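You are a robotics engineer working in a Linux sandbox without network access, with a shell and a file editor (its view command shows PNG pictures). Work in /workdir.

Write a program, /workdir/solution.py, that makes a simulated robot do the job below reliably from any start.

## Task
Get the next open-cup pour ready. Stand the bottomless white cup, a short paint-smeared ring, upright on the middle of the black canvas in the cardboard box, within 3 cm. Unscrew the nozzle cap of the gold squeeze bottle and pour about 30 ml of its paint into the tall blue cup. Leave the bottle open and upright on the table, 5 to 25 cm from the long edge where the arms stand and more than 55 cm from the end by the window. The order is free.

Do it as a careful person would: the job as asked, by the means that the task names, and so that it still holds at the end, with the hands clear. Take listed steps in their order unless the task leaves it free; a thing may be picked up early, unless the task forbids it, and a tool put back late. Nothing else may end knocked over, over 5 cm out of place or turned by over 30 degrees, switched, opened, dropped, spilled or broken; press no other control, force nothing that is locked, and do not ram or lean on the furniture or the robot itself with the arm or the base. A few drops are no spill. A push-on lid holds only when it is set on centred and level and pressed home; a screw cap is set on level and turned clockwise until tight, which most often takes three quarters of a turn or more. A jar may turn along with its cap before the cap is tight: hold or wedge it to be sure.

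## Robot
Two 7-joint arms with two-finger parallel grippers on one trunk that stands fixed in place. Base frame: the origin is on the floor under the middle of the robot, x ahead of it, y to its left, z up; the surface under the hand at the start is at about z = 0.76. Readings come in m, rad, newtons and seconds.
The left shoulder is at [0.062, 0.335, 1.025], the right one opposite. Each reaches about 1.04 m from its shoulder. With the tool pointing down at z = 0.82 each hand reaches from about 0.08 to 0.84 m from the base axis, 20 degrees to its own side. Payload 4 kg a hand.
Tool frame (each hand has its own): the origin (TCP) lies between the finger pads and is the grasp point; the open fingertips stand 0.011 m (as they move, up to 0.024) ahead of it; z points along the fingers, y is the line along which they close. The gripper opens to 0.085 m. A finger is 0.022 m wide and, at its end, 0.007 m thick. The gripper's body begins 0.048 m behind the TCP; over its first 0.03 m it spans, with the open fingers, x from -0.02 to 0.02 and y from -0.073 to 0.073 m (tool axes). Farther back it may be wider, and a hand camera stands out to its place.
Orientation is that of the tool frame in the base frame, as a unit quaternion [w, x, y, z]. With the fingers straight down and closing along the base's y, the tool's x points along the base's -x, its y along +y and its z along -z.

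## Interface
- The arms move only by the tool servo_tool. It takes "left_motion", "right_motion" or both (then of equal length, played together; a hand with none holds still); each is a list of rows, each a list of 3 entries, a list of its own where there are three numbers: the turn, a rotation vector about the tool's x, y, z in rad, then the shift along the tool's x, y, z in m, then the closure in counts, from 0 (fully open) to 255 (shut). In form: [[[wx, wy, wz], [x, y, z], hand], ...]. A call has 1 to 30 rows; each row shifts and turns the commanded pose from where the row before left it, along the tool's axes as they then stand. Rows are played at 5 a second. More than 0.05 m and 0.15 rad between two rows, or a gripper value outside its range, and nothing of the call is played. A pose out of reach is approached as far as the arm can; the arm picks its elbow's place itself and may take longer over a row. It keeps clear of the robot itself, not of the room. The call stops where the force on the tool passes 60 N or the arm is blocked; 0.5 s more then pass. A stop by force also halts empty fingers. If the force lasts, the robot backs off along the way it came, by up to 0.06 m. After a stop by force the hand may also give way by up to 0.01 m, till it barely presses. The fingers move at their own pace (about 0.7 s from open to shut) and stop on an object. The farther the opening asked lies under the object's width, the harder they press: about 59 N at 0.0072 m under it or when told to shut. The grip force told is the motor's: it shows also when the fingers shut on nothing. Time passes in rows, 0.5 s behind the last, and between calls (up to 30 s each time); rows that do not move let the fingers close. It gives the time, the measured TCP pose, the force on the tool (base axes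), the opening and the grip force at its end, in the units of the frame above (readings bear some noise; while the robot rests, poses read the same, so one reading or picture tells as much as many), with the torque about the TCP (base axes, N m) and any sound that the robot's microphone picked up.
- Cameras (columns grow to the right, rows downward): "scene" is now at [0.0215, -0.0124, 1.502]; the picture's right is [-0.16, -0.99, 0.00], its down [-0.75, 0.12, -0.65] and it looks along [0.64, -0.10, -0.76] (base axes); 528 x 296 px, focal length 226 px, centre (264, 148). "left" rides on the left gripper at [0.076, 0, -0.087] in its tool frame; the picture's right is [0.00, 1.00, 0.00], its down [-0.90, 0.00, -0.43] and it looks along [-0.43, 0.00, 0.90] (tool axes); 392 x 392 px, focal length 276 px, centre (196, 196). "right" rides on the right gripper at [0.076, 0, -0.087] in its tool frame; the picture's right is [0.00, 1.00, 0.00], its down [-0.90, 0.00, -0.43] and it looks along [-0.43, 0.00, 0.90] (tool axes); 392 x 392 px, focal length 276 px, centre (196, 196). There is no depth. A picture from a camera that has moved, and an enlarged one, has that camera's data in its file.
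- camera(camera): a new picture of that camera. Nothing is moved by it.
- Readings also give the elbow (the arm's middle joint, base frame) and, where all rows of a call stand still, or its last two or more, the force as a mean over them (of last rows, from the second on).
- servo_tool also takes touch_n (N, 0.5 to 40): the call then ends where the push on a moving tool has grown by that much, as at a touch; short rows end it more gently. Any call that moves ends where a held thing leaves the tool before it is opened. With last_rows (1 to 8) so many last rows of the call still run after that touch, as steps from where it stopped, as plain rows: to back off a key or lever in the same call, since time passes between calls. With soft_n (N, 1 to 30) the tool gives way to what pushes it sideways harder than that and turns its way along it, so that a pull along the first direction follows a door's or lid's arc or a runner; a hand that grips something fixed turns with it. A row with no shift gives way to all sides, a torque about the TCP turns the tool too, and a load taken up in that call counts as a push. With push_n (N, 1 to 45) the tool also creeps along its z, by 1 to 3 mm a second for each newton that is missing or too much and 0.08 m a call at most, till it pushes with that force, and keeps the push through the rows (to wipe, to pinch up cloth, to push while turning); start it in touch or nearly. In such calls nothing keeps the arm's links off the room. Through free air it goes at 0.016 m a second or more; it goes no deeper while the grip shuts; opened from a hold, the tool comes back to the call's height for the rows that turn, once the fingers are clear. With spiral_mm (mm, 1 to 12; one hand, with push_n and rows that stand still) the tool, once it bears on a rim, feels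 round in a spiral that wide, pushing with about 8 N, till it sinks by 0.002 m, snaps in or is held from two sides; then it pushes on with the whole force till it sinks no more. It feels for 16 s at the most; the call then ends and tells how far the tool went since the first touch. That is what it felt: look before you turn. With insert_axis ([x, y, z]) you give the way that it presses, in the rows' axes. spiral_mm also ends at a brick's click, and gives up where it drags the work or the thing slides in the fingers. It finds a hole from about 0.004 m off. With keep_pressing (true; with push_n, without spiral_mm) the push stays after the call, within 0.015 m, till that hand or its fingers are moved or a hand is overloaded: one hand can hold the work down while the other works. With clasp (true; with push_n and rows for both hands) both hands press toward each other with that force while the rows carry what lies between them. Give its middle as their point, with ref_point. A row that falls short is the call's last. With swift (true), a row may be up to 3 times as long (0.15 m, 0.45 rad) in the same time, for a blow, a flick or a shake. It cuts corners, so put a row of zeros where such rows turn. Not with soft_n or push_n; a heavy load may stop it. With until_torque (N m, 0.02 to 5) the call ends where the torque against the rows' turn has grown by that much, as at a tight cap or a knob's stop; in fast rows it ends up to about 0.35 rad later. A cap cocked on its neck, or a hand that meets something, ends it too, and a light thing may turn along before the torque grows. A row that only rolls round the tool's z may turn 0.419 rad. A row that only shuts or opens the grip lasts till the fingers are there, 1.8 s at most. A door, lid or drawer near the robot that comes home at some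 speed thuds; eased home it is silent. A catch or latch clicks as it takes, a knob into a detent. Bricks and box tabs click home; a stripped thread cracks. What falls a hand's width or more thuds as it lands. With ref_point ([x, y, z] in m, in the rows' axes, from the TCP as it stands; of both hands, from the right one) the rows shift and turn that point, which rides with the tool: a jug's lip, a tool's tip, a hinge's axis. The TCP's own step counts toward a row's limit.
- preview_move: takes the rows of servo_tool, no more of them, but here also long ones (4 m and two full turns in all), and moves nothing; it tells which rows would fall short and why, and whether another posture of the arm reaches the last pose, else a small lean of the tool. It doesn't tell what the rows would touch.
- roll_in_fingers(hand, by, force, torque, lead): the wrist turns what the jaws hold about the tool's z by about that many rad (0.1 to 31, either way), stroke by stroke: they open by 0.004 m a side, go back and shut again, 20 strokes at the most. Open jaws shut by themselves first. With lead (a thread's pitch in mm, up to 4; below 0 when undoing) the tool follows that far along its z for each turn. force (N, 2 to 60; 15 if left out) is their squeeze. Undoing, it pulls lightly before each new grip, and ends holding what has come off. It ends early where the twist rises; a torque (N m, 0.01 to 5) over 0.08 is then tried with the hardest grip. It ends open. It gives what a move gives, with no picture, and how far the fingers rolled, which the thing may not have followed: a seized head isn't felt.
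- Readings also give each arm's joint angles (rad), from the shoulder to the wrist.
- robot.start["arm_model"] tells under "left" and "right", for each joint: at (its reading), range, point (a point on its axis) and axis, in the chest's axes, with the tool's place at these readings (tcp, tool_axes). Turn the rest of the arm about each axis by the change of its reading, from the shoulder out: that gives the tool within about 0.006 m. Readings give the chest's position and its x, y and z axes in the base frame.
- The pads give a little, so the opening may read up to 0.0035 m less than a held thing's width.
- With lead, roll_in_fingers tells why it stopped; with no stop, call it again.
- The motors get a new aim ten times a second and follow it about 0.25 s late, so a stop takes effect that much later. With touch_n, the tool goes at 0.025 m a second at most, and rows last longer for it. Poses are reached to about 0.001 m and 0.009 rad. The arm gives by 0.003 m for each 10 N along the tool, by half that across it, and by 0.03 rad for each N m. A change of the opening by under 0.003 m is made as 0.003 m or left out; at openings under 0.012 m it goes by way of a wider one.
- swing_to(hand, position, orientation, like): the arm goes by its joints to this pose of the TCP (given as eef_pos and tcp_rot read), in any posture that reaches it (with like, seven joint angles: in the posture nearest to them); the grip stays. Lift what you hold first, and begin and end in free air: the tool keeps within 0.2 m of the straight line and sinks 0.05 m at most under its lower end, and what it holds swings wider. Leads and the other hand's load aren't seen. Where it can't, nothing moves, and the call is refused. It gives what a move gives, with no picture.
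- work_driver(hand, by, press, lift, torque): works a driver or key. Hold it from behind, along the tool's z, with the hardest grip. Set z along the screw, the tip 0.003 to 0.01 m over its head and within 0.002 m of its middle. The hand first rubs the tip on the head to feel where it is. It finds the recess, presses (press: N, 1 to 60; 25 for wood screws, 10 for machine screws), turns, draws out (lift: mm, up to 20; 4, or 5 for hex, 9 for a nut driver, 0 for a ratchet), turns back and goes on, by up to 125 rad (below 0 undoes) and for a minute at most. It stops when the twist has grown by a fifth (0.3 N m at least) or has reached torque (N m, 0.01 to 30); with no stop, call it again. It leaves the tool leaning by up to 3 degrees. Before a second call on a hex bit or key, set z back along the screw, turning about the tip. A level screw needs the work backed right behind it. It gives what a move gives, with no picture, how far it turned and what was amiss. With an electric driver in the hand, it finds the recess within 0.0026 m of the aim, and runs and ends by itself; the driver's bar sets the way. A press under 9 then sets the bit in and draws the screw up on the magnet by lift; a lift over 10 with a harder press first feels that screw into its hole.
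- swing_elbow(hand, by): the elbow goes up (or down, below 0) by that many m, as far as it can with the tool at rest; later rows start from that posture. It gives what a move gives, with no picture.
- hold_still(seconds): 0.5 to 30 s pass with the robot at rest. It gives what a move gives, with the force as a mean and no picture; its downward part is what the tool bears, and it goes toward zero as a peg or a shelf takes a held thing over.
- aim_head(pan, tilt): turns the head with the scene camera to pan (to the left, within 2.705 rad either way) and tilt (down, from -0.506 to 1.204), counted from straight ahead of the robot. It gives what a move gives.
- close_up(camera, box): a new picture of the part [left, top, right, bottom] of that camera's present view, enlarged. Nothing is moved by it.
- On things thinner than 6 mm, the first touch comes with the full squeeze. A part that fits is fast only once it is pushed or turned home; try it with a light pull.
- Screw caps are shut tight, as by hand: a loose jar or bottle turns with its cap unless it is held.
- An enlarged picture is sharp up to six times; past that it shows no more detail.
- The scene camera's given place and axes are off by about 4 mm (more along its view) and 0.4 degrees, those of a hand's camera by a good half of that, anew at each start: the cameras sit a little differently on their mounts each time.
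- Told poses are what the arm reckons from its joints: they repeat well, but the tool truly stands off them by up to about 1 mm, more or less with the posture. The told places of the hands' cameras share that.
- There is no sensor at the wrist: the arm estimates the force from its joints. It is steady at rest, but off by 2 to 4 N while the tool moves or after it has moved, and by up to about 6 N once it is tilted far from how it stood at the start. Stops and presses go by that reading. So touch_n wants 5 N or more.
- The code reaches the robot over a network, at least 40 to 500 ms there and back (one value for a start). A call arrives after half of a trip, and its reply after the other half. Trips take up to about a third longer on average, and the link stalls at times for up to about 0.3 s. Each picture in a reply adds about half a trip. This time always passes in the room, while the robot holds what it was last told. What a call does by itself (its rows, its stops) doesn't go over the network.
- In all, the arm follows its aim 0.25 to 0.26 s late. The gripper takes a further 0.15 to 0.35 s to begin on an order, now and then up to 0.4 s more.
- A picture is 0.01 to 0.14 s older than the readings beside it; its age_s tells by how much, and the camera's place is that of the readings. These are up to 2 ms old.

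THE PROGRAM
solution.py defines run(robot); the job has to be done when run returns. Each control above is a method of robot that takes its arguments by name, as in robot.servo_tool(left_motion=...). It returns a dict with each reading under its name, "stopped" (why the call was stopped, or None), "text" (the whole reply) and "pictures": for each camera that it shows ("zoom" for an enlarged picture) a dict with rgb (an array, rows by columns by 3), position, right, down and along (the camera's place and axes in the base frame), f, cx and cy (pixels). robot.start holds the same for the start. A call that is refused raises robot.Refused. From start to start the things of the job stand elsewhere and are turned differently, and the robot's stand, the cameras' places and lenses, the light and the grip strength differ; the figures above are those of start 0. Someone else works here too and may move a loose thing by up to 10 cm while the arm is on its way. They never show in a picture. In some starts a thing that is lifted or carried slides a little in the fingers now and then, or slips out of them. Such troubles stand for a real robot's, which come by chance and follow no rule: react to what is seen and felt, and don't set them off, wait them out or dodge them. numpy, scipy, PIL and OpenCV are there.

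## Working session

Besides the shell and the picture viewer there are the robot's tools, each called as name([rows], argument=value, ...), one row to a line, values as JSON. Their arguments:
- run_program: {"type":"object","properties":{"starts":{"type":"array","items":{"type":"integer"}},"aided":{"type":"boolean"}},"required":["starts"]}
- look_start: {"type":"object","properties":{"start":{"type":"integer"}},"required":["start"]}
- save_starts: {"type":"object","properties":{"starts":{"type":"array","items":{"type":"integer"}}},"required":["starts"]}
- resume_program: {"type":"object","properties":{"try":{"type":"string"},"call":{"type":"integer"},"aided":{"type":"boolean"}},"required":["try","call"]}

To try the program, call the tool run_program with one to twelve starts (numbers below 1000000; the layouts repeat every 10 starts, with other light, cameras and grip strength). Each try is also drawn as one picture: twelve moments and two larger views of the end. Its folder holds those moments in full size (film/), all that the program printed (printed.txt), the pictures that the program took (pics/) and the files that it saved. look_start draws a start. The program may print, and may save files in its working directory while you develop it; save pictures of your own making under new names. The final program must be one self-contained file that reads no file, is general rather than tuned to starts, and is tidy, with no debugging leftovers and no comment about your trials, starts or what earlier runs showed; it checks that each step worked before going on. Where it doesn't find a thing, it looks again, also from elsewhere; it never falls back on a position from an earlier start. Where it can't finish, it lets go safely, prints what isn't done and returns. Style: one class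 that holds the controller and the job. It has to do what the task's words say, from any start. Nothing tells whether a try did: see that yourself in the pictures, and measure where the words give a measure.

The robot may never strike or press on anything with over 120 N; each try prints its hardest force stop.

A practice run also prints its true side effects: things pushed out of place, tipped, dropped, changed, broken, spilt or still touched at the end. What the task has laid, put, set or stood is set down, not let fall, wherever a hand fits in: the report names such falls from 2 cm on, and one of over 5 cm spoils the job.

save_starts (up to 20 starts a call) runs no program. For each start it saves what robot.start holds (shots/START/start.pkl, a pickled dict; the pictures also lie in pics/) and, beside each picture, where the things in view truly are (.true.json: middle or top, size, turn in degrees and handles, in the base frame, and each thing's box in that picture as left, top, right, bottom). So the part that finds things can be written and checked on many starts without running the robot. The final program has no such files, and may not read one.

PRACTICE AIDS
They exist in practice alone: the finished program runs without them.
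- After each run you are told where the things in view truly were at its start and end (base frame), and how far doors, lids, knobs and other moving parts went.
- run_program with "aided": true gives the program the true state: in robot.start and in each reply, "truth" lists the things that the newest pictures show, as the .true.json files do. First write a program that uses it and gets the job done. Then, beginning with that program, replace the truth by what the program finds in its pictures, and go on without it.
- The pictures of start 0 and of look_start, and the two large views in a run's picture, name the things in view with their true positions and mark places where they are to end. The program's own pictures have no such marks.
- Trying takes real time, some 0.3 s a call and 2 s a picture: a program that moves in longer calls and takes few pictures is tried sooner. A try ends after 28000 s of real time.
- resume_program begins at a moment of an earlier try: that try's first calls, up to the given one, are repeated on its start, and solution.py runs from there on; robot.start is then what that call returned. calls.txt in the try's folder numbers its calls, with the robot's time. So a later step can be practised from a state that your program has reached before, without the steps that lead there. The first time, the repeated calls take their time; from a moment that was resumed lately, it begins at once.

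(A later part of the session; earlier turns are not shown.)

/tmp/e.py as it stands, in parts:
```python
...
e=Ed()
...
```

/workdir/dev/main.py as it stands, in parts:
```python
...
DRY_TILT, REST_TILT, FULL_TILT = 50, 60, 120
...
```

View /tmp/m.png

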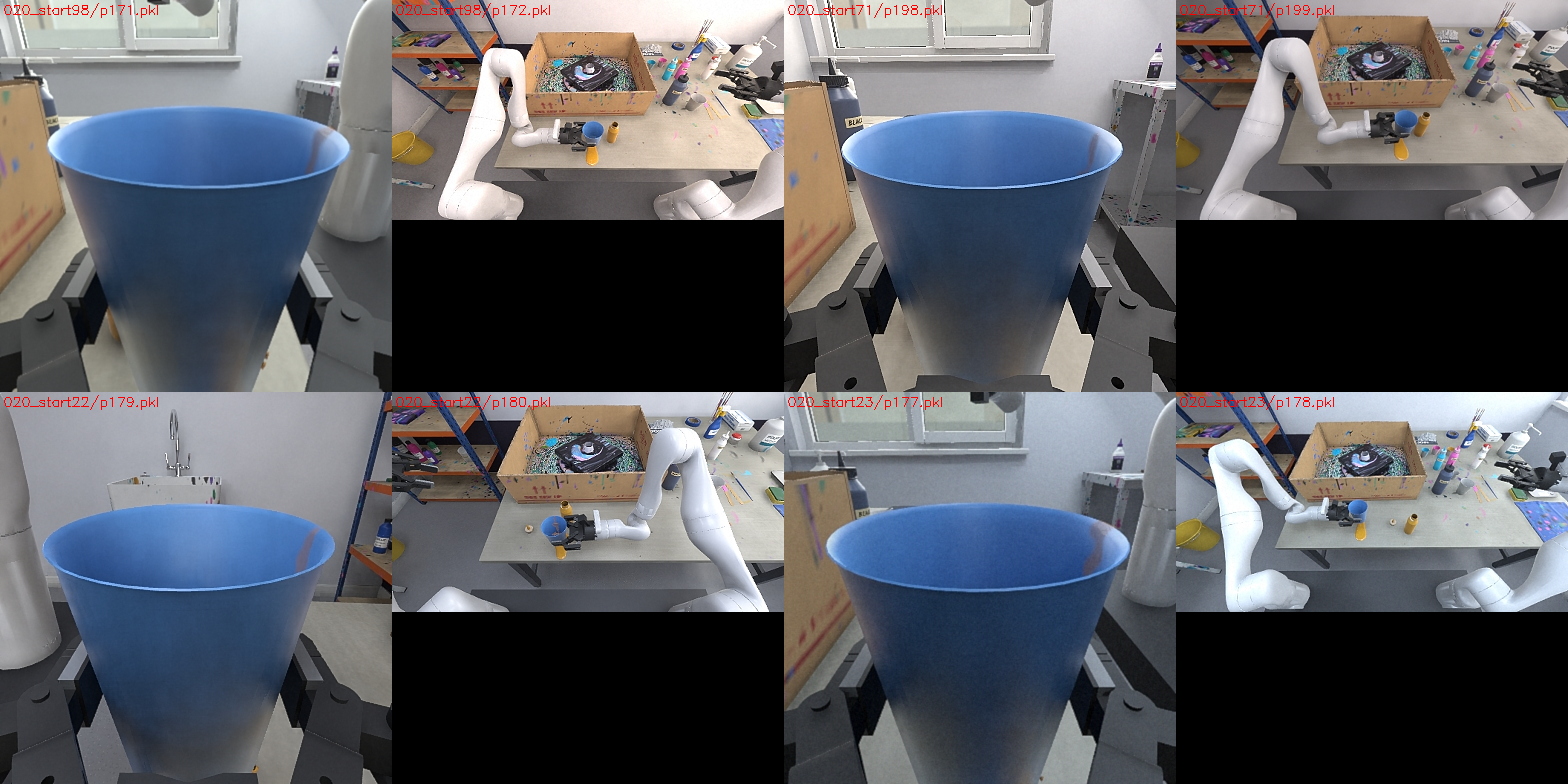

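```bash
cd /workdir/dev; ./e <<'E'
e.rep('self.tilt = min(self.tilt + 1, FULL_TILT)', 'self.tilt = min(self.tilt + 1.5, FULL_TILT)')
E
cat t12.py; grep -h "MOVED bottomless\|MOVED blue\|MOVED gold paint bottle \[" ../runs/0{11,12,13,14,15,17,18,19,20}_*/log.txt | tr -d '[],' | awk '{n=NF; x0=$(n-8);y0=$(n-7);z0=$(n-6);x1=$(n-4);y1=$(n-3);z1=$(n-2); d=sqrt((x1-x0)^2+(y1-y0)^2); if (d>0.02 && z0==z1 && (z0==0.779||z0==0.815||z0==0.839)) print $2,x0,y0,"->",x1,y1,d}'
```

```text
# offline planning of the bottle's carries for all layouts
from t5 import *
import pickle
from scipy.spatial.transform import Rotation
class J(PourSetup):
    def pose(s,h): return s.at
    def glance(s,*a): pass
    def carry_bottle(s,way): s.at=way[-1]; s.way=way
    def set_down(s,h,g,sl): s.at=g
    def regrip(s): pass
rng=np.random.default_rng(int(sys.argv[1]))
def moved(j,thing):
    while 1:
        a=rng.uniform(0,6.28); xy=j.places[thing]+rng.uniform(0.05,0.1)*np.array([np.cos(a),np.sin(a)]); r=BULK[thing][0]
        if r<j.depth(xy)<0.3-r-0.01 and xy[1]<j.edge_span[1]-r and all(np.linalg.norm(xy-v)>r+BULK[k][0]+0.01 for k,v in j.places.items() if k!=thing):
            j.places[thing]=xy; return
def desc(j):
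    w=j.way; j.way=None
    return '-' if w is None else '%s h%.0f lift%.2f n%d m%.0f'%(w[-1][0][:2],j.heading(),w[-1][0][2]-0.835,len(w),1000*j.room('right',j.filled(w),BOTTLE_WIDTH))
for i in range(10):
  for n in range(int(sys.argv[2])):
    j=job(i); j.__class__=J; j.places.pop('ring'); j.way=None; out=[]
    if int(sys.argv[1]): moved(j,['cup','bottle'][n%2])
    try:
        xy=j.places['bottle']; h=j.plan_bottle(xy); j.places.pop('bottle'); j.at=j.beside(xy,h); out.append(f'{xy} h{h} cup{j.places["cup"]}')
        t0=time.time(); j.bring_bottle_into_reach(); out+=[desc(j),'t%.1f'%(time.time()-t0)]
        t0=time.time(); h,sg,b,way=j.plan_pour(); j.carry_bottle(way); out+=[(h,sg,b),desc(j),'t%.1f'%(time.time()-t0)]
        t0=time.time(); j.stand_bottle(); out+=[desc(j),'t%.1f'%(time.time()-t0)]
    except RuntimeError as e: out+=['FAIL',e,j.places]
    print(i,*out)
bottomless 0.442 0.029 -> 0.469 -0.009 0.0466154
bottomless 0.311 0.228 -> 0.353 0.184 0.0608276
bottomless 0.442 0.029 -> 0.394 0.038 0.0488365
blue 0.44 0.029 -> 0.453 0.111 0.0830241
bottomless 0.442 0.029 -> 0.437 -0.047 0.0761643
gold 0.41 -0.491 -> 0.37 -0.242 0.252192
bottomless 0.288 0.269 -> 0.304 0.204 0.0669403
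bottomless 0.304 0.204 -> 0.311 0.175 0.0298329
bottomless 0.288 0.269 -> 0.307 0.33 0.0638905
bottomless 0.307 0.33 -> 0.316 0.36 0.0313209
bottomless 0.449 0.114 -> 0.461 0.065 0.050448
```

```bash
cd /workdir/dev; sed -n 1,25p t5.py; grep -h "    table" ../runs/01[79]_*/log.txt | sort | uniq | head -30
```

```text
import sys,time
from main import *
np.set_printoptions(precision=3,suppress=True,linewidth=200)
class R: start=None
L=[((.386,.329),(.44,.029),(.437,-.163),.28,.047,.52),((.442,.029),(.371,-.135),(.447,-.452),.28,-.053,.42),((.467,.422),(.322,.12),(.458,-.101),.28,-.003,.47),((.384,.336),(.388,.067),(.362,-.232),.28,.047,.52),((.554,.163),(.38,-.013),(.404,-.318),.33,-.003,.47),((.288,.269),(.359,-.11),(.413,-.493),.23,-.053,.42),((.449,.114),(.261,.194),(.341,-.166),.23,.047,.52),((.311,.228),(.33,.336),(.503,.001),.28,.047,.52),((.406,.308),(.315,-.016),(.356,-.217),.23,-.003,.47),((.463,.165),(.456,-.128),(.33,-.369),.23,.047,.52)]
def job(i):
    j=PourSetup(R); l=L[i]; j.places={k:np.array(v) for k,v in zip(('ring','cup','bottle'),l)}
    j.edge=l[3]; j.edge_slope=0; j.wall=0.3; j.edge_span=(-0.9,l[5]); j.canvas=np.array([l[3]+0.638,l[4]]); j.mouth=np.array([0.083,0,0]); j.pitch=42
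    while j.posture('left',j.over_canvas(-0.005,0.894))[2]>0.722: j.pitch-=1
    return j
if __name__=='__main__':
  for i in range(10):
    j=job(i); j.places.pop('ring'); xy=j.places['bottle']
    print(i,'bottle',np.array([j.room('right',[j.beside(xy,h,b,l) for b,l in ((0.15,0.25),(0.15,0.1),(0.15,0),(0.08,0),(0,0))],AROUND_BOTTLE,skip=['bottle']) for h in range(-20,170,10)]))
    table True 0.223 -0.0 [-0.77  0.54] 0.30100000000000016
    table True 0.223 -0.0 [-0.85  0.55] 0.30400000000000016
    table True 0.223 0.01 [-0.82  0.44] 0.30700000000000016
    table True 0.223 0.01 [-0.87  0.54] 0.30400000000000016
    table True 0.226 -0.0 [-0.79  0.53] 0.30100000000000016
    table True 0.226 -0.0 [-0.84  0.48] 0.30100000000000016
    table True 0.226 -0.0 [-0.85  0.43] 0.30100000000000016
    table True 0.226 0.01 [-0.87  0.48] 0.30400000000000016
    table True 0.232 -0.0 [-0.86  0.42] 0.30100000000000016
    table True 0.268 -0.01 [-0.85  0.51] 0.30700000000000016
    table True 0.271 -0.0 [-0.93  0.54] 0.30400000000000016
    table True 0.271 -0.01 [-0.83  0.54] 0.30400000000000016
    table True 0.274 -0.0 [-0.82  0.48] 0.30700000000000016
    table True 0.274 -0.0 [-0.95  0.48] 0.30100000000000016
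    table True 0.277 -0.0 [-0.92  0.53] 0.30100000000000016
    table True 0.28 -0.0 [-0.86  0.49] 0.30100000000000016
    table True 0.28 -0.0 [-0.86  0.53] 0.30100000000000016
    table True 0.28 -0.01 [-0.92  0.53] 0.30100000000000016
    table True 0.283 -0.0 [-0.9   0.44] 0.30100000000000016
    table True 0.289 -0.0 [-0.91  0.53] 0.30100000000000016
    table True 0.325 -0.0 [-0.98  0.49] 0.29500000000000015
    table True 0.331 -0.0 [-1.01  0.48] 0.30100000000000016
```

```bash
cd /workdir/dev; ls; wc -l main.py; sed -n 1,330p main.py
```

```text
base.py
build.sh
e
ed.py
fl.sh
flowfit.py
kin.py
lg.sh
ls.py
main.py
main_v1.py
main_v2.py
main_v3.py
main_v4.py
main_v5.py
mont.py
ov.py
see.py
show.py
t1.py
t10.py
t11.py
t12.py
t13.py
t2.py
t3.py
t4.py
t5.py
t6.py
t7.py
t8.py
t9.py
vis0.py
wrap.py
1070 main.py
"""Prepares an open-cup pour: ring on the canvas, 30 ml of gold paint in the blue cup."""
import math
from contextlib import suppress

import cv2
import numpy as np
from scipy.ndimage import gaussian_filter1d, map_coordinates, maximum_filter, median_filter
from scipy.optimize import least_squares
from scipy.spatial.transform import Rotation

UP = np.array([0.0, 0.0, 1.0])

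# The things, in m. A profile lists (height, radius) from the foot up.
TABLE, SLAB = 0.76, 0.03
CANVAS_TOP, CANVAS_SIDE, CANVAS_DEPTH = 0.849, 0.296, 0.044
BOX_TOP, BOX_LEAN = 1.0, 0.11
RING = ((0.0, 0.0329), (0.039, 0.0288))
CUP = ((0.0, 0.0305), (0.11, 0.0446))
CUP_INSIDE = ((0.001, 0.0295), (0.11, 0.0435))
BOTTLE = ((0.002, 0.0255), (0.117, 0.026), (0.138, 0.017))
BULK = {"ring": (0.034, 0.04), "cup": (0.045, 0.11), "bottle": (0.027, 0.192), "cap": (0.019, 0.047)}
RING_WIDTH, BOTTLE_WIDTH, CAP_WIDTH = 0.061, 0.0515, 0.037
CAP_FOOT, MOUTH, NECK = 0.145, 0.158, 0.0155

# Height of the TCP over a thing's foot when it is gripped; the ring's axis lies ahead of the TCP.
RING_GRIP, BOTTLE_GRIP, CAP_GRIP = 0.0265, 0.075, 0.0235
RING_AHEAD = 0.005

# The pour: amounts in ml, the flow in ml a second, tilts in degrees. A puddle lists (share of the cup's floor, amount).
DOSE, ENOUGH, STREAM, FLOW = 30.0, 28.7, 23.0, 2.0
PUDDLE = ((0.0, 0.0), (0.7, 8.0), (0.85, 11.5), (1.0, 16.0))
MENISCUS = 0.0011
WATCH = (0.115, 0.39)  # how far beside the cup's foot and over it the watching camera stands
DRY_TILT, REST_TILT, FULL_TILT = 50, 60, 120

# The robot.
SIDE = {"left": 1, "right": -1}
SHOULDER = {"left": np.array([0.06, 0.332, 1.025]), "right": np.array([0.06, -0.332, 1.025])}
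UPPER_ARM, FOREARM, HAND = 0.421, 0.314, 0.309
JOINT_LIMITS = np.array([3.05, 2.2, 3.05, 2.53, 3.05, 2.04, 3.05])
CAMERA = np.array([0.076, 0.0, -0.087])
OPEN, AROUND_BOTTLE, AROUND_CAP = 0.0852, 0.075, 0.06
ALOFT = 1.12
POSTS = (((0.0, 0.0), 0.06, 1.6), ((0.06, 0.33), 0.055, 1.08), ((0.06, -0.33), 0.055, 1.08))


class PourSetup:
    """The controller and the job. A pose is (position, axes); a failed step raises RuntimeError."""

    def __init__(self, robot):
        self.robot = robot
        self.state = robot.start
        self.closure = {"left": 0, "right": 0}
        self.held = {"left": None, "right": None}
        self.parked = {"left": False, "right": False}
        self.places = {}
        self.views, self.head_error = {}, np.zeros(3)
        self.edge = self.edge_slope = self.edge_span = self.wall = self.canvas = self.pitch = None
        self.ring_in_box = False
        self.slide, self.mouth, self.capped = 0.0, np.array([MOUTH - BOTTLE_GRIP, 0, 0]), True
        self.empty = None
        self.poured, self.tilt = 0.0, REST_TILT

    # ---------------------------------------------------------------- moving

    def call(self, control, **arguments):
        try:
            reply = getattr(self.robot, control)(**arguments)
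        except self.robot.Refused as refusal:
            raise RuntimeError(f"{control} was refused: {refusal}") from refusal
        if reply.get("left_eef_pos") is not None:
            self.state = reply
        return reply

    def pose(self, hand):
        w, x, y, z = self.state[hand + "_tcp_rot"]
        return np.array(self.state[hand + "_eef_pos"]), Rotation.from_quat([x, y, z, w]).as_matrix()

    @staticmethod
    def axes(heading, pitch=0.0, roll=0.0):
        """Tool axes for fingers that point along a heading and pitch down, camera on top (degrees)."""
        level = np.array([[0, 0, 1], [0, -1, 0], [1, 0, 0]])
        return (Rotation.from_euler("ZY", [heading, pitch], degrees=True).as_matrix() @ level
                @ Rotation.from_euler("z", roll, degrees=True).as_matrix())

    @staticmethod
    def between(start, end, step, turn):
        """Evenly spaced poses that lead from one pose to another."""
        twist = Rotation.from_matrix(start[1].T @ end[1]).as_rotvec()
        count = max(1, math.ceil(np.linalg.norm(end[0] - start[0]) / step), math.ceil(np.linalg.norm(twist) / turn))
        return [(start[0] + (end[0] - start[0]) * k / count,
                 start[1] @ Rotation.from_rotvec(twist * k / count).as_matrix()) for k in range(1, count + 1)]

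    def filled(self, poses):
        """The poses of a way, with more between those that lie far apart."""
        return poses[:1] + [pose for pair in zip(poses, poses[1:]) for pose in self.between(*pair, 0.08, 0.5)]

    def play(self, hand, poses, step=0.035, turn=0.12, **options):
        """Moves through the poses; returns why the move was stopped, or None."""
        rows, now = [], self.pose(hand)
        for goal in poses:
            for position, axes in self.between(now, goal, step, turn):
                twist = Rotation.from_matrix(now[1].T @ axes).as_rotvec()
                rows.append([twist.tolist(), (now[1].T @ (position - now[0])).tolist(), self.closure[hand]])
                now = position, axes
        self.parked[hand] = False
        for first in range(0, len(rows), 30):
            stopped = self.call("servo_tool", **{hand + "_motion": rows[first:first + 30]}, **options)["stopped"]
            if stopped:
                return stopped
        return None

    def move(self, hand, *poses, step=0.035, turn=0.12):
        """Moves through the poses and checks that the hand has arrived with what it holds."""
        stopped = self.play(hand, poses, step, turn)
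        self.check_hold(hand)
        if self.miss(hand, poses[-1]) > 0.005 and not stopped:
            self.raise_elbow(hand, 0.0)
            stopped = self.play(hand, poses[-1:], step, turn)
        if self.miss(hand, poses[-1]) > 0.008:
            raise RuntimeError(f"the {hand} hand did not get where it should ({stopped or 'it fell short'})")

    def miss(self, hand, goal):
        position, axes = self.pose(hand)
        return max(np.linalg.norm(position - goal[0]), 0.15 * Rotation.from_matrix(axes.T @ goal[1]).magnitude())

    def raised(self, hand, height):
        position, axes = self.pose(hand)
        return np.r_[position[:2], max(height, position[2])], axes

    def swing(self, hand, goal, joints=None, halvings=2):
        """Goes to a pose by the joints, into the posture with the elbow up; in two halves if no way is found."""
        if joints is None:
            joints = np.clip(self.posture(hand, goal)[0], -JOINT_LIMITS, JOINT_LIMITS)
        x, y, z, w = Rotation.from_matrix(goal[1]).as_quat().tolist()
        self.parked[hand] = False
        with suppress(RuntimeError):
            self.call("swing_to", hand=hand, position=goal[0].tolist(), orientation=[w, x, y, z], like=joints.tolist())
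        self.check_hold(hand)
        if self.miss(hand, goal) > 0.01:
            if not halvings:
                raise RuntimeError(f"the {hand} arm did not finish its swing")
            midway = (joints + self.state[hand + "_joint angles"]) / 2
            position, axes = self.pose_at(hand, midway)
            self.swing(hand, (self.lifted(position[:2], max(position[2], ALOFT)), axes), midway, halvings - 1)
            self.swing(hand, goal, joints, halvings - 1)

    def raise_elbow(self, hand, slack=0.03):
        sag = self.posture(hand, self.pose(hand))[1][2] - self.state[hand + "_elbow"][2]
        if sag > slack + 0.005:
            self.call("swing_elbow", hand=hand, by=float(sag))

    def grip(self, hand, opening):
        """Drives the fingers to an opening and returns the one at which they come to rest."""
        self.closure[hand] = int(np.clip(round((OPEN - opening) / OPEN * 255), 0, 255))
        reached = math.inf
        for _ in range(4):
            self.call("servo_tool", **{hand + "_motion": [[[0, 0, 0], [0, 0, 0], self.closure[hand]]]})
            before, reached = reached, self.state[hand + "_opening"]
            if abs(reached - before) < 0.001 or (abs(reached - opening) < 0.001 and self.state[hand + "_grip_force"] < 0.6):
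                break
        return reached

    def take(self, hand, thing, width, squeeze):
        """Shuts the fingers on a thing of this width and checks that they press on it."""
        wide = self.state[hand + "_opening"]
        opening = self.grip(hand, width - squeeze)
        if not width - squeeze < opening < width + 0.006 or self.state[hand + "_grip_force"] < 2:
            self.grip(hand, wide)
            raise RuntimeError(f"the fingers missed the {thing}")
        self.held[hand] = thing, opening
        self.places.pop(thing, None)

    def check_hold(self, hand):
        if self.held[hand]:
            thing, opening = self.held[hand]
            if self.state[hand + "_opening"] < opening - 0.006 or self.state[hand + "_grip_force"] < 0.6:
                self.held[hand] = None
                raise RuntimeError(f"the {thing} slipped out of the fingers")

    def set_down(self, hand, goal, slack=0.02):
        """Feels its way down to the pose until what the hand holds stands, which may be `slack` sooner."""
        position, axes = goal
        if self.pose(hand)[0][2] > position[2] + slack + 0.025:
            self.move(hand, (position + (slack + 0.015) * UP, axes), step=0.02)
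        before = math.inf
        for _ in range(4):
            self.play(hand, [(position - 0.006 * UP, axes)], step=0.004, touch_n=6)
            self.check_hold(hand)
            height = self.pose(hand)[0][2] - position[2]
            if height < 0.003 or (height < slack and before - height < 0.003):
                return
            before = height
        self.move(hand, self.raised(hand, position[2] + height + 0.02), step=0.01)
        raise RuntimeError(f"the {self.held[hand][0]} did not come to stand")

    def release(self, hand, opening):
        thing, self.held[hand] = self.held[hand][0], None
        self.places[thing] = self.pose(hand)[0][:2]
        self.grip(hand, opening)

    def lift_clear(self, hand):
        """Lifts a hand above everything, drawing it in where the arm is stretched."""
        high, axes = self.raised(hand, ALOFT)
        wrist = high - HAND * axes[:, 2] - SHOULDER[hand]
        spare = math.sqrt(max(0.69 ** 2 - wrist[2] ** 2, 0.0)) / np.linalg.norm(wrist[:2])
        high[:2] -= wrist[:2] * max(0.0, 1 - spare)
        if self.miss(hand, (high, axes)) > 0.005:
            self.move(hand, (high, axes))

    def park(self, hand):
        """Takes an empty hand to its own side, out of the head camera's way."""
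        if self.parked[hand] or self.held[hand]:
            return
        if self.state[hand + "_opening"] < AROUND_CAP - 0.003:
            self.grip(hand, AROUND_BOTTLE)
        self.lift_clear(hand)
        if hand == "left":
            self.swing(hand, (np.array([0.38, 0.46, 1.15]), self.axes(-70, 35)))
        else:
            self.swing(hand, (np.array([0.42, -0.48, 1.15]), self.axes(70)))
        self.parked[hand] = True

    # -------------------------------------------------------------- planning

    @staticmethod
    def posture(hand, pose):
        """Joint angles and elbow for a pose with the elbow up, and how far the wrist is from the shoulder."""
        position, axes = pose
        arm = position - HAND * axes[:, 2] - SHOULDER[hand]
        reach = np.linalg.norm(arm)
        span = np.clip(reach, 0.15, UPPER_ARM + FOREARM - 1e-4)
        swivel = math.atan2(arm[1], arm[0])
        bend = math.acos((span ** 2 - UPPER_ARM ** 2 - FOREARM ** 2) / (2 * UPPER_ARM * FOREARM))
        lift = math.acos(arm[2] / reach) - math.atan2(FOREARM * math.sin(bend), UPPER_ARM + FOREARM * math.cos(bend))
        wrist = Rotation.from_euler("ZY", [swivel, lift + bend]).as_matrix().T @ axes @ np.diag([-1, -1, 1])
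        flex = math.acos(np.clip(wrist[2, 2], -1, 1))
        rolls = np.array([math.atan2(wrist[1, 2], wrist[0, 2]), math.atan2(wrist[2, 1], -wrist[2, 0])])
        if hand == "right" or (axes[2, 2] > -0.95 and abs(rolls[1]) > math.pi / 2):
            flex, rolls = -flex, rolls - np.copysign(math.pi, rolls)
        joints = np.array([-SIDE[hand] * swivel, lift, 0, bend, SIDE[hand] * rolls[0], flex, SIDE[hand] * rolls[1]])
        elbow = SHOULDER[hand] + Rotation.from_euler("ZY", [swivel, lift]).apply(UPPER_ARM * UP)
        return joints, elbow, reach

    def pose_at(self, hand, joints):
        """The pose that joint angles give."""
        model = self.robot.start["arm_model"][hand]
        position, axes = np.array(model["tcp"]), np.array(model["tool_axes"]).T
        for angle, at, point, axis in list(zip(joints, model["at"], model["point"], model["axis"]))[::-1]:
            turn = Rotation.from_rotvec((angle - at) * np.array(axis)).as_matrix()
            position, axes = point + turn @ (position - point), turn @ axes
        return position + self.state["chest position"], axes

    def body(self, hand, pose, opening=OPEN):
        """Spheres (x, y, z, radius) that cover the hand, the forearm and, at its width, the bottle."""
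        half = opening / 2
        parts = [(0, 0, -0.085, 0.04), (0, 0, -0.13, 0.04), (0, 0, -0.19, 0.046), (0, 0, -0.25, 0.047),
                 (*CAMERA, 0.022)]
        for sign in (1, -1):
            parts += [(0, sign * (half + 0.004), 0.006, 0.013), (0, sign * (half + 0.011), -0.022, 0.014),
                      (0, sign * (half + 0.014), -0.055, 0.02), (0.065, sign * 0.025, -0.155, 0.028)]
        if opening == BOTTLE_WIDTH:
            parts += [(-0.058, 0, 0, 0.03), (-0.02, 0, 0, 0.027), (0.03, 0, 0, 0.027), (0.07, 0, 0, 0.02)]
        parts = np.array(parts, float)
        parts[:, :3] = pose[0] + parts[:, :3] @ pose[1].T
        forearm = np.linspace(pose[0] - HAND * pose[1][:, 2], self.posture(hand, pose)[1], 5)
        return np.vstack([parts, np.column_stack([forearm, np.full(5, 0.05)])])

    def depth(self, points):
        """Distance from the table's front edge."""
        points = np.asarray(points)
        return (points[..., 0] - self.edge - self.edge_slope * points[..., 1]) / math.hypot(1, self.edge_slope)

    def on_table(self, depth, y):
        return np.stack(np.broadcast_arrays(self.edge + self.edge_slope * y + depth, y), -1)

    def room(self, hand, poses, opening=OPEN, skip=(), other=None):
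        """The least margin, in m, that the poses leave to obstacles and to the arm's limits."""
        margin = 1.0
        for pose in poses:
            joints, _, reach = self.posture(hand, pose)
            slack = JOINT_LIMITS - np.abs(joints)
            slack[5] += 0.25  # the elbow swings out to spare the wrist
            margin = min(margin, 0.25 * slack.min(), 1.5 * (0.728 - reach))
            if margin < 0:
                return margin
        spheres = np.vstack([self.body(hand, pose, opening) for pose in poses])
        centres, radii = spheres[:, :3], spheres[:, 3]
        posts = [(xy, BULK[name][0], TABLE + BULK[name][1]) for name, xy in self.places.items() if name not in skip]
        gaps = [(np.linalg.norm(centres[:, :2] - xy, axis=1) - radius, top) for xy, radius, top in [*posts, *POSTS]]
        wall = self.wall - BOX_LEAN * (centres[:, 2].clip(TABLE, BOX_TOP) - TABLE)
        for aside, top in gaps + [(wall - self.depth(centres), BOX_TOP)]:
            margin = min(margin, (np.hypot(aside.clip(0), (centres[:, 2] - top).clip(0)) - radii).min())
        if other is not None:
            apart = np.linalg.norm(centres[:, None] - other[:, :3], axis=2) - radii[:, None] - other[:, 3]
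            margin = min(margin, apart.min())
        return margin

    @staticmethod
    def ranked(options, enough=0.04):
        """The choices of (margin, cost, choice) that have room, best first: margin counts up to a comfortable one."""
        options = [option for option in options if option[0] > 0.003]
        return [option[2] for option in sorted(options, key=lambda option: option[1] - min(option[0], enough))]

    def choose(self, options, what, enough=0.04):
        for choice in self.ranked(options, enough):
            return choice
        raise RuntimeError(f"there is no room to {what}")

    # ---------------------------------------------------------------- seeing

    def picture(self, control, camera, **arguments):
        picture = self.call(control, camera=camera, **arguments)["pictures"]["zoom" if arguments else camera]
        return {**picture, "position": picture["position"] - self.head_error * (camera == "scene")}

    def look(self, camera):
        self.views[camera] = self.picture("camera", camera)
        return self.views[camera]

    def zoom(self, camera, points):
        """A new, enlarged picture of the part of a camera's last view that holds the points."""
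        size = np.array(self.views[camera]["rgb"].shape[1::-1])
        pixels = self.project(self.views[camera], points)
        low, high = pixels.min(0), pixels.max(0)
        extent = size * np.clip(((high - low) / size).max(), 1 / 6, 1)
        corner = np.clip((low + high - extent) / 2, 0, size - extent)
        return self.picture("close_up", camera, box=[int(value) for value in (*corner, *(corner + extent))])

    def trim_head(self, error):
        """Takes out the error by which the head camera misplaced a thing that a hand has then found."""
```

```bash
cd /workdir/dev; sed -n 330,720p main.py
```

```text
        """Takes out the error by which the head camera misplaced a thing that a hand has then found."""
        if np.linalg.norm(error) < 0.025:
            self.head_error[:2] += error
            self.edge -= error[0]
            self.places["cup"] = self.places["cup"] - error

    @staticmethod
    def project(picture, points):
        rays = np.asarray(points) - picture["position"]
        scale = picture["f"] / np.maximum(rays @ picture["along"], 0.01)
        return np.stack([picture["cx"] + scale * (rays @ picture["right"]),
                         picture["cy"] + scale * (rays @ picture["down"])], -1)

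    @staticmethod
    def sample(image, pixels):
        return map_coordinates(image, [pixels[..., 1] - 0.5, pixels[..., 0] - 0.5], order=1, cval=np.nan)

    @staticmethod
    def blueness(picture):
        rgb = cv2.GaussianBlur(picture["rgb"].astype(np.float32), (0, 0), 0.7)
        return (rgb[..., 2] - rgb[..., 0]) / (rgb[..., 2] + rgb[..., 0] + 30)

    @staticmethod
    def brightness(picture, channel):
        return np.log(cv2.GaussianBlur(picture["rgb"][..., channel].astype(np.float32), (0, 0), 0.7) + 20)

    @staticmethod
    def lifted(xy, z):
        xy = np.asarray(xy, float)
        return np.concatenate([xy, np.full(xy.shape[:-1] + (1,), z)], -1)

    def circle(self, xy, z, radius, count=48):
        angles = np.linspace(0, 2 * np.pi, count, endpoint=False)
        return self.lifted(np.asarray(xy)[:2] + radius * np.column_stack([np.cos(angles), np.sin(angles)]), z)

    def solid(self, xy, profile, foot=TABLE):
        return np.vstack([self.circle(xy, foot + height, radius) for height, radius in profile])

    def outline(self, picture, points):
        pixels = self.project(picture, points)
        return pixels[cv2.convexHull(pixels.astype(np.float32), returnPoints=False)[:, 0]]

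    @staticmethod
    def outside(polygons, pixels):
        """How far pixels lie outside the overlap of convex polygons, and the outward normals there."""
        corners = np.vstack(polygons)
        sides = np.vstack([np.roll(polygon, -1, 0) - polygon for polygon in polygons])
        normals = sides[:, ::-1] * [1, -1] / (np.linalg.norm(sides, axis=1, keepdims=True) + 1e-9)
        distances = pixels @ normals.T - (corners * normals).sum(1)
        return distances.max(1), normals[distances.argmax(1)]

    def border(self, polygons, count=80):
        """Points along the border of the overlap of convex polygons, with their outward normals."""
        points = []
        for polygon in polygons:
            loop = np.vstack([polygon, polygon[:1]])
            run = np.r_[0, np.cumsum(np.linalg.norm(np.diff(loop, axis=0), axis=1))]
            stations = (np.arange(count) + 0.5) * run[-1] / count
            points.append(np.column_stack([np.interp(stations, run, loop[:, k]) for k in (0, 1)]))
        points = np.vstack(points)
        distances, normals = self.outside(polygons, points)
        return points[distances < 0.05], normals[distances < 0.05]

    def fit(self, image, model, guess, reach, contrast, hidden=None):
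        """Fits a model's outline to where the image falls off outward, searching `reach` pixels to each side.

        Returns the model's values and the share of the visible outline that lies on such an edge.
        """
        values, share = np.array(guess, float), 0.0
        for span in np.maximum(3.0, reach / np.array([1, 2, 3])):
            points, normals = self.border(model(values))
            run = np.linspace(-span, span, 4 * int(span) + 1)
            profiles = self.sample(image, points[:, None] + run[:, None] * normals[:, None])
            seen = ~np.isnan(profiles).any(1)
            if hidden is not None:
                seen &= ~hidden(points)
            if seen.sum() < max(12, 0.35 * len(points)):
                return values, 0.0
            falls = -6.3 * gaussian_filter1d(profiles[seen], 2.5, axis=1, order=1, mode="nearest")
            edges = (points[seen] + run[falls.argmax(1), None] * normals[seen])[falls.max(1) > contrast]
            if len(edges) < 10:
                return values, 0.0
            result = least_squares(lambda v: self.outside(model(v), edges)[0], values, loss="cauchy",
                                   f_scale=max(0.7, span / 8), x_scale=0.001, max_nfev=15)
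            values, share = result.x, np.sum(np.abs(result.fun) < max(1.0, reach / 8)) / seen.sum()
        return values, share

    def ring_likeness(self, picture, places, foot):
        """For each place, how much it looks like the ring there: white walls all round a shaded floor."""
        toward = picture["position"][:2] - places
        bearings = np.arctan2(toward[:, 1], toward[:, 0])[:, None] + np.linspace(-0.85, 0.85, 9)
        outward = np.stack([np.cos(bearings), np.sin(bearings)], -1)

        def shades(image, heights, radii):
            points = [self.lifted(places[:, None] + radius * outward, foot + height) for height, radius in zip(heights, radii)]
            return self.sample(image, self.project(picture, np.array(points)))

        (_, wide), (top, narrow) = RING
        light, contrasts = self.brightness(picture, 2), []
        for heights, radii in (((top - 0.003, top), (narrow, narrow - 0.004)), ((0.007, 0), (-wide, 0.002 - wide)),
                               ((0.015, top), (wide - 0.002, narrow - 0.008)), ((0.018, 0), (0.002 - wide, 0.005 - wide))):
            wall, floor = shades(light, heights, radii)
            contrasts.append(((wall - floor) / 0.25).clip(-1, 1).mean(1) + 0.05 * (wall - floor).mean(1).clip(0, 1))
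        tint = np.abs(shades(self.blueness(picture), (0.02, 0.02), (wide, -wide))).mean((0, 2))
        return np.nan_to_num((np.min(contrasts, 0) + np.mean(contrasts, 0)) / 2 - 2 * tint, nan=-1)

    def spot_ring(self, picture, grid, foot):
        places = grid.reshape(-1, 2)
        places = self.near(places[self.ring_likeness(picture, places, foot).argmax()], 0.008, 0.0005).reshape(-1, 2)
        likeness = self.ring_likeness(picture, places, foot)
        xy = np.average(places, 0, np.exp(likeness / 0.04))
        coarse = np.linalg.norm(self.lifted(xy, foot) - picture["position"]) / picture["f"] > 0.002
        self.last_share = [round(float(likeness.max()), 2)]  # DEV
        return xy if likeness.max() > (0.52 if coarse else 0.65) else None

    def spot(self, picture, thing, grid, foot=TABLE):
        """Where on the grid of places the ring, the cup or the bottle stands in the picture, or None."""
        def model(xy):
            return [self.outline(picture, self.solid(xy, profile))]

        if thing == "ring":
            return self.spot_ring(picture, grid, foot)
        profile, colour = (CUP, 0.15) if thing == "cup" else (BOTTLE, -0.5)
        image = np.sign(colour) * self.blueness(picture)
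        surface = [(height, 0.92 * np.interp(height, *zip(*profile))) for height in (0.003, 0.04, 0.075, 0.11)]
        tints = self.sample(image, self.project(picture, self.lifted(grid, 0)[:, :, None] + self.solid((0, 0), surface)[::5]))
        score = np.nan_to_num(tints / abs(colour), nan=0.4).clip(0, 1).mean(-1)
        peaks = np.argwhere((score == maximum_filter(score, 9)) & (score > 0.45))
        fits = [(None, 0.5)]
        for row, column in sorted(peaks, key=lambda peak: -score[tuple(peak)])[:4]:
            distance = np.linalg.norm(self.lifted(grid[row, column], TABLE + 0.03) - picture["position"])
            fits.append(self.fit(image, model, grid[row, column], 0.012 * picture["f"] / distance, 0.06))
        self.last_share = [round(float(f[1]), 2) for f in fits[1:]]  # DEV
        return max(fits, key=lambda found: found[1])[0]

    @staticmethod
    def near(xy, reach=0.13, step=0.005):
        steps = np.arange(-reach, reach + step / 2, step)
        return np.asarray(xy)[:2] + np.stack(np.meshgrid(steps, steps), -1)

    def strip(self):
        """Places on the free strip of table in front of the box."""
        return self.on_table(np.arange(0.01, self.wall + 0.02, 0.005)[:, None],
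                             np.arange(-0.75, self.edge_span[1] + 0.03, 0.005)[None])

    def find_table(self, picture):
        """Finds the table's front edge, how far it runs, and the foot of the box's front wall."""
        def along(image, x, z):
            return self.sample(image, self.project(picture, self.lifted(np.stack(np.broadcast_arrays(x, ys), -1), z)))

        warm = -self.blueness(picture)
        wood = self.brightness(picture, 1) + 3 * warm
        xs, ys = np.arange(0.1, 0.5, 0.003)[:, None], np.arange(-1.4, 0.8, 0.01)
        lines = []
        for slope in np.arange(-0.12, 0.121, 0.01):
            floor, rim, inner = (along(wood, xs + slope * ys + offset, TABLE - SLAB) for offset in (-0.008, 0.008, 0.1))
            steps = np.where(np.abs(inner - rim) < 0.25, np.nan_to_num(rim - floor).clip(0, 0.8), 0)
            row = steps.sum(1).argmax()
            lines.append((steps[row].sum(), xs[row, 0], slope, ys[median_filter(steps[row], 9) > 0.15]))
        _, edge, slope, seen = max(lines, key=lambda line: line[0])
        depths = np.arange(0.1, 0.6, 0.003)
        tints = along(warm, edge + slope * ys + depths[:, None], TABLE)
        cardboard = (tints > np.nanmedian(tints[0]) + 0.08).sum(1) > 35
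        if len(seen) < 50 or not cardboard.any():
            return False
        self.edge, self.edge_slope, self.edge_span = edge, slope, (seen.min(), seen.max())
        self.wall = depths[cardboard.argmax()]
        return True

    def survey(self, thing):
        """Finds a thing on the table with the head camera, or else from where the hands wait."""
        for camera, pan in (("scene", 0.0), ("scene", 0.4), ("scene", -0.4), ("left", 0.0), ("right", 0.0)):
            self.aim_head(pan)
            xy = self.spot(self.look(camera), thing, self.strip())
            if xy is not None:
                closer = self.zoom(camera, self.solid(xy, ((0, 0.09), (BULK[thing][1], 0.09))))
                xy = self.spot(closer, thing, self.near(xy, 0.03))
            if xy is not None:
                self.places[thing] = xy
                return xy
        raise RuntimeError(f"the {thing} was not found")

    def aim_head(self, pan, tilt=0.92):
        if np.abs(np.array(self.state["head pan, tilt"]) - [pan, tilt]).max() > 0.03:
            self.call("aim_head", pan=pan, tilt=tilt)

    def glance(self, *things):
        """Updates the places of things that the head camera sees; returns how far any has moved."""
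        view, moved = self.look("scene"), 0.0
        for thing in things:
            xy = self.spot(view, thing, self.near(self.places[thing]) if thing in self.places else self.strip())
            if xy is not None:
                moved = max(moved, np.linalg.norm(xy - self.places.get(thing, xy)))
                self.places[thing] = xy
        return moved

    def find_canvas(self, picture, guess, reach):
        """The middle of the dark square that stands out most within reach of the guess, or None."""
        image, yaws = self.brightness(picture, 1), np.arange(0.0, 90.0, 6.0)
        dark, plain = np.nanpercentile(self.sample(image, self.project(picture, self.lifted(self.near(guess, 0.25), CANVAS_TOP))), (8, 55))
        image = ((image - dark) / max(plain - dark, 0.1)).clip(0, 1)
        for span, step, band in ((reach, 0.012, 0.016), (0.056, 0.004, 0.007), (0.006, 0.0015, 0.004)):
            grid, found = self.near(guess, span, step).reshape(-1, 2), []
            for yaw in yaws:
                contrasts, weights = [], []
                for side in range(4):
                    _, along, out = self.axes(yaw + 90 * side).T
                    facing = out[:2] @ (picture["position"][:2] - guess) > CANVAS_SIDE / 2
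                    border = (self.lifted(grid, CANVAS_TOP - CANVAS_DEPTH * facing)[:, None]
                              + CANVAS_SIDE * (out / 2 + np.linspace(-0.47, 0.47, 24)[:, None] * along))
                    outer, inner = (self.sample(image, self.project(picture, border + way * band * out)) for way in (1, -1))
                    contrasts.append(np.nan_to_num(outer - inner).mean(1))
                    weights.append(0.3 if facing else 1.0)  # a side that faces the camera ends in shadow
                contrast = np.average(contrasts, 0, weights)
                found.append((contrast.max(), yaw, grid[contrast.argmax()]))
            contrast, yaw, guess = max(found, key=lambda square: square[0])
            yaws = yaw + np.linspace(-1.5, 1.5, 9) * (yaws[1] - yaws[0])
        self.last_share = contrast, yaw  # DEV
        return guess if contrast > 0.2 else None

    def check_seat(self):
        """Sees how far the bottle has slid in the right hand, where its mouth is and whether the cap is on."""
        def shade(x, y, z):
            points = np.stack(np.broadcast_arrays(x - BOTTLE_GRIP - slide, y + aside, z + ahead), -1)
            return np.nan_to_num(self.sample(gold, self.project(picture, position + points @ axes.T)), nan=0.3)

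        picture = self.look("right")
        position, axes = self.pose("right")
        gold, across, fits = -self.blueness(picture), np.linspace(-0.01, 0.01, 5), []
        slide, aside, ahead = (grid.reshape(-1, 1) for grid in np.meshgrid(
            np.arange(-0.012, 0.046, 0.001), np.arange(-0.008, 0.0081, 0.001), np.arange(-0.015, 0.0151, 0.0015)))
        for top in (BOTTLE[2][0], MOUTH):  # where the gold ends with the cap on, and with it off
            heights = np.linspace(0.1, top, 16)
            radii = np.interp(heights, *zip(*BOTTLE, (CAP_FOOT, NECK)))
            turned = radii / (ahead - CAMERA[2])  # seen from close by, the outline lies before the axis
            y, z = radii * np.sqrt(1 - turned ** 2), -radii * turned
            falls = [shade(heights, side * (y - 0.001), z) - shade(heights, side * (y + 0.001), z) for side in (1, -1)]
            falls.append(shade(top - 0.003, across, -0.012) - shade(top + 0.005, across, 0.012))
            above = np.median(shade(top + 0.014, 1.2 * across, 0), 1)
            score = np.hstack(falls).clip(-0.25, 0.25).mean(1) - 0.5 * (above - 0.3).clip(0)
            fits.append((score.max(), top < MOUTH, slide[score.argmax(), 0], ahead[score.argmax(), 0]))
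        self.last_share = (*max(fits), min(fits)[0])  # DEV
        score, self.capped, self.slide, ahead = max(fits)
        if score < 0.08:
            raise RuntimeError("the bottle is not seen between the fingers")
        self.mouth = np.array([MOUTH - BOTTLE_GRIP - self.slide, 0, ahead])

    def track(self, hand, thing, settle=True):
        """Finds a thing again with a hand's camera, until it is seen at rest; fails if it is gone or far off."""
        known = self.places[thing]
        for _ in range(6):
            before = self.places[thing]
            xy = self.spot(self.look(hand), thing, self.near(before, 0.13 if thing == "cup" else 0.04))
            if xy is None:
                break
            self.places[thing] = xy
            if np.linalg.norm(xy - known) > 0.03:
                break
            if not settle or np.linalg.norm(xy - before) < 0.0035:
                return xy
            self.call("hold_still", seconds=0.5)
        raise RuntimeError(f"the {thing} is no longer where it was")

    def look_into_cup(self, expected):
        """From an enlarged picture: the height and radius of the disc at the cup's bottom, and its floor's tints."""
        def rim(values):
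            return [self.outline(picture, self.circle(values[:2], TABLE + CUP[1][0], values[2], 96))]

        def disc(values):
            return [self.outline(picture, self.circle(xy + values[2] * picture["right"][:2], values[0], values[1], 96))]

        def hidden(pixels):
            return self.outside(rim([*xy, CUP[1][1] - 0.004]), pixels)[0] > 0

        picture = self.zoom("left", self.solid(expected, ((0, 0.035), (0.11, 0.052))))
        image = self.blueness(picture)
        (*xy, radius), share = self.fit(image, rim, (*expected, CUP[1][1]), 14, 0.05)
        if share < 0.5 or np.linalg.norm(xy - expected) > 0.005:
            raise RuntimeError("the cup is no longer where it was")
        self.last_share = np.round(1000 * (xy - expected), 2), round(1000 * radius, 2), round(float(share), 2)  # DEV
        fits = [self.fit(-image, disc, (TABLE + height, np.interp(height, *zip(*CUP_INSIDE)), 0), 12, 0.04, hidden)
                for height in (0.002, 0.012)]
        values, share = max(fits, key=lambda found: found[1])
        self.last_share += np.round(1000 * values, 2), round(float(share), 2)  # DEV
        floor = self.near(xy, CUP_INSIDE[0][1], 0.002).reshape(-1, 2)
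        floor = floor[np.linalg.norm(floor - xy, axis=1) < CUP_INSIDE[0][1] - 0.002]
        floor = self.project(picture, self.lifted(floor, (values if self.empty is None else self.empty)[0]))
        return values[:2] if share > 0.3 else None, self.sample(image, floor[~hidden(floor)])

    def gauge(self, xy):
        """How many ml of paint lie in the cup: from the puddle's size at first, and then from its level."""
        disc, tints = self.look_into_cup(xy)
        covered = np.mean(tints < self.empty[2] - 0.09)
        puddle = np.interp(covered, *zip(*PUDDLE))
        if covered < 0.9 or disc is None:
            return puddle
        rise, growth = disc - self.empty[:2]
        slant, taper = WATCH[0] / WATCH[1], np.polyfit(*zip(*CUP_INSIDE), 1)[0]
        depth = min(rise, (slant * rise + growth) / (slant + taper))  # a puddle short of the wall seems too high
        radius = np.interp(CUP_INSIDE[0][0] + depth / 2, *zip(*CUP_INSIDE))
        return max(puddle, 1e6 * math.pi * radius ** 2 * (depth - MENISCUS))

    # -------------------------------------------------------------- the ring

    def over_canvas(self, back, height, xy=None):
        """The left hand's pose this far short of the canvas's middle (or of xy), pointing away from its shoulder."""
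        away = self.canvas - SHOULDER["left"][:2]
        away /= np.linalg.norm(away)
        axes = self.axes(math.degrees(math.atan2(away[1], away[0])), self.pitch)
        return self.lifted((self.canvas if xy is None else xy) - (back + RING_AHEAD) * away, height), axes

    def survey_canvas(self):
        """Finds the canvas with the head camera, and the steepest pitch of the hand that still reaches it."""
        guess = self.on_table(self.wall + 0.33, 0.0)
        for pan, tilt in ((0.0, 0.92), (0.0, 0.7), (0.25, 0.8)):
            self.aim_head(pan, tilt)
            self.look("scene")
            self.canvas = self.find_canvas(self.zoom("scene", self.circle(guess, CANVAS_TOP, 0.36)), guess, 0.2)
            if self.canvas is not None:
                for self.pitch in range(42, 25, -1):
                    if self.posture("left", self.over_canvas(-0.005, CANVAS_TOP + RING_GRIP + 0.02))[2] < 0.722:
                        break
                return
        raise RuntimeError("the canvas was not found")

    def refine_canvas(self):
        xy = self.find_canvas(self.look("left"), self.canvas, 0.11)
        if xy is None:
            raise RuntimeError("the canvas is not seen from above")
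        self.canvas = xy

    def way_to_ring(self, xy, heading):
        """The left hand's poses down to a ring: aloft, far, close, gripping, and aloft again."""
        axes = self.axes(heading, self.pitch)
        grasp = self.lifted(xy - RING_AHEAD * self.axes(heading)[:2, 2], TABLE + RING_GRIP)
        far, close = grasp - 0.12 * axes[:, 2], grasp - 0.07 * axes[:, 2]
        return [(position, axes) for position in (self.lifted(far[:2], 1.1), far, close, grasp, self.lifted(grasp[:2], ALOFT))]

    def plan_ring(self, xy):
        options = [(self.room("left", self.filled(self.way_to_ring(xy, heading)), skip=["ring"]),
                    abs(heading + 50) * 5e-5, heading) for heading in range(-170, 180, 10)]
        return self.choose(options, "take the ring")

    def take_ring(self, close, grasp):
        self.move("left", close)
        if self.play("left", [grasp], step=0.01, touch_n=10):
            self.move("left", close)
            raise RuntimeError("the hand met something on its way to the ring")
        self.take("left", "ring", RING_WIDTH, 0.013)

    def pick_ring(self):
        xy = self.survey("ring")
        self.glance("cup", "bottle")
        heading = self.plan_ring(xy)
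        aloft, far = self.way_to_ring(xy, heading)[:2]
        self.swing("left", aloft)
        self.grip("left", OPEN)
        self.move("left", far)
        self.move("left", self.way_to_ring(self.track("left", "ring", settle=False), heading)[2])
        _, _, close, grasp, aloft = self.way_to_ring(self.track("left", "ring"), heading)
        self.take_ring(close, grasp)
        self.move("left", self.raised("left", TABLE + 0.09), step=0.012)
        self.move("left", aloft)

    def ring_on_canvas(self):
        xy = self.spot(self.look("left"), "ring", self.near(self.canvas, 0.14), CANVAS_TOP)
        self.ring_in_box = xy is not None
        if xy is None:
            raise RuntimeError("the ring is not seen upright on the canvas")
        return xy

    def place_ring(self):
        if self.canvas is None:
            self.survey_canvas()
        if not (self.held["left"] or self.ring_in_box):
            self.pick_ring()
        standing = CANVAS_TOP + RING_GRIP
        self.lift_clear("left")
        self.swing("left", self.over_canvas(0.3, ALOFT))
        self.ring_in_box = True
        self.refine_canvas()
        self.move("left", self.over_canvas(0.2, 1.06), self.over_canvas(0.12, 1.0))
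        self.raise_elbow("left", 0.01)
        if not self.held["left"]:
            xy = self.ring_on_canvas()
            self.grip("left", OPEN)
            self.take_ring(self.over_canvas(0.05, 0.92, xy), self.over_canvas(0, standing, xy))
            self.move("left", self.over_canvas(0.01, standing + 0.02, xy), step=0.01)
        self.move("left", self.over_canvas(0.02, 0.935), self.over_canvas(0, standing + 0.038), step=0.025)
        self.set_down("left", self.over_canvas(0, standing), 0.032)
        self.release("left", OPEN)
```

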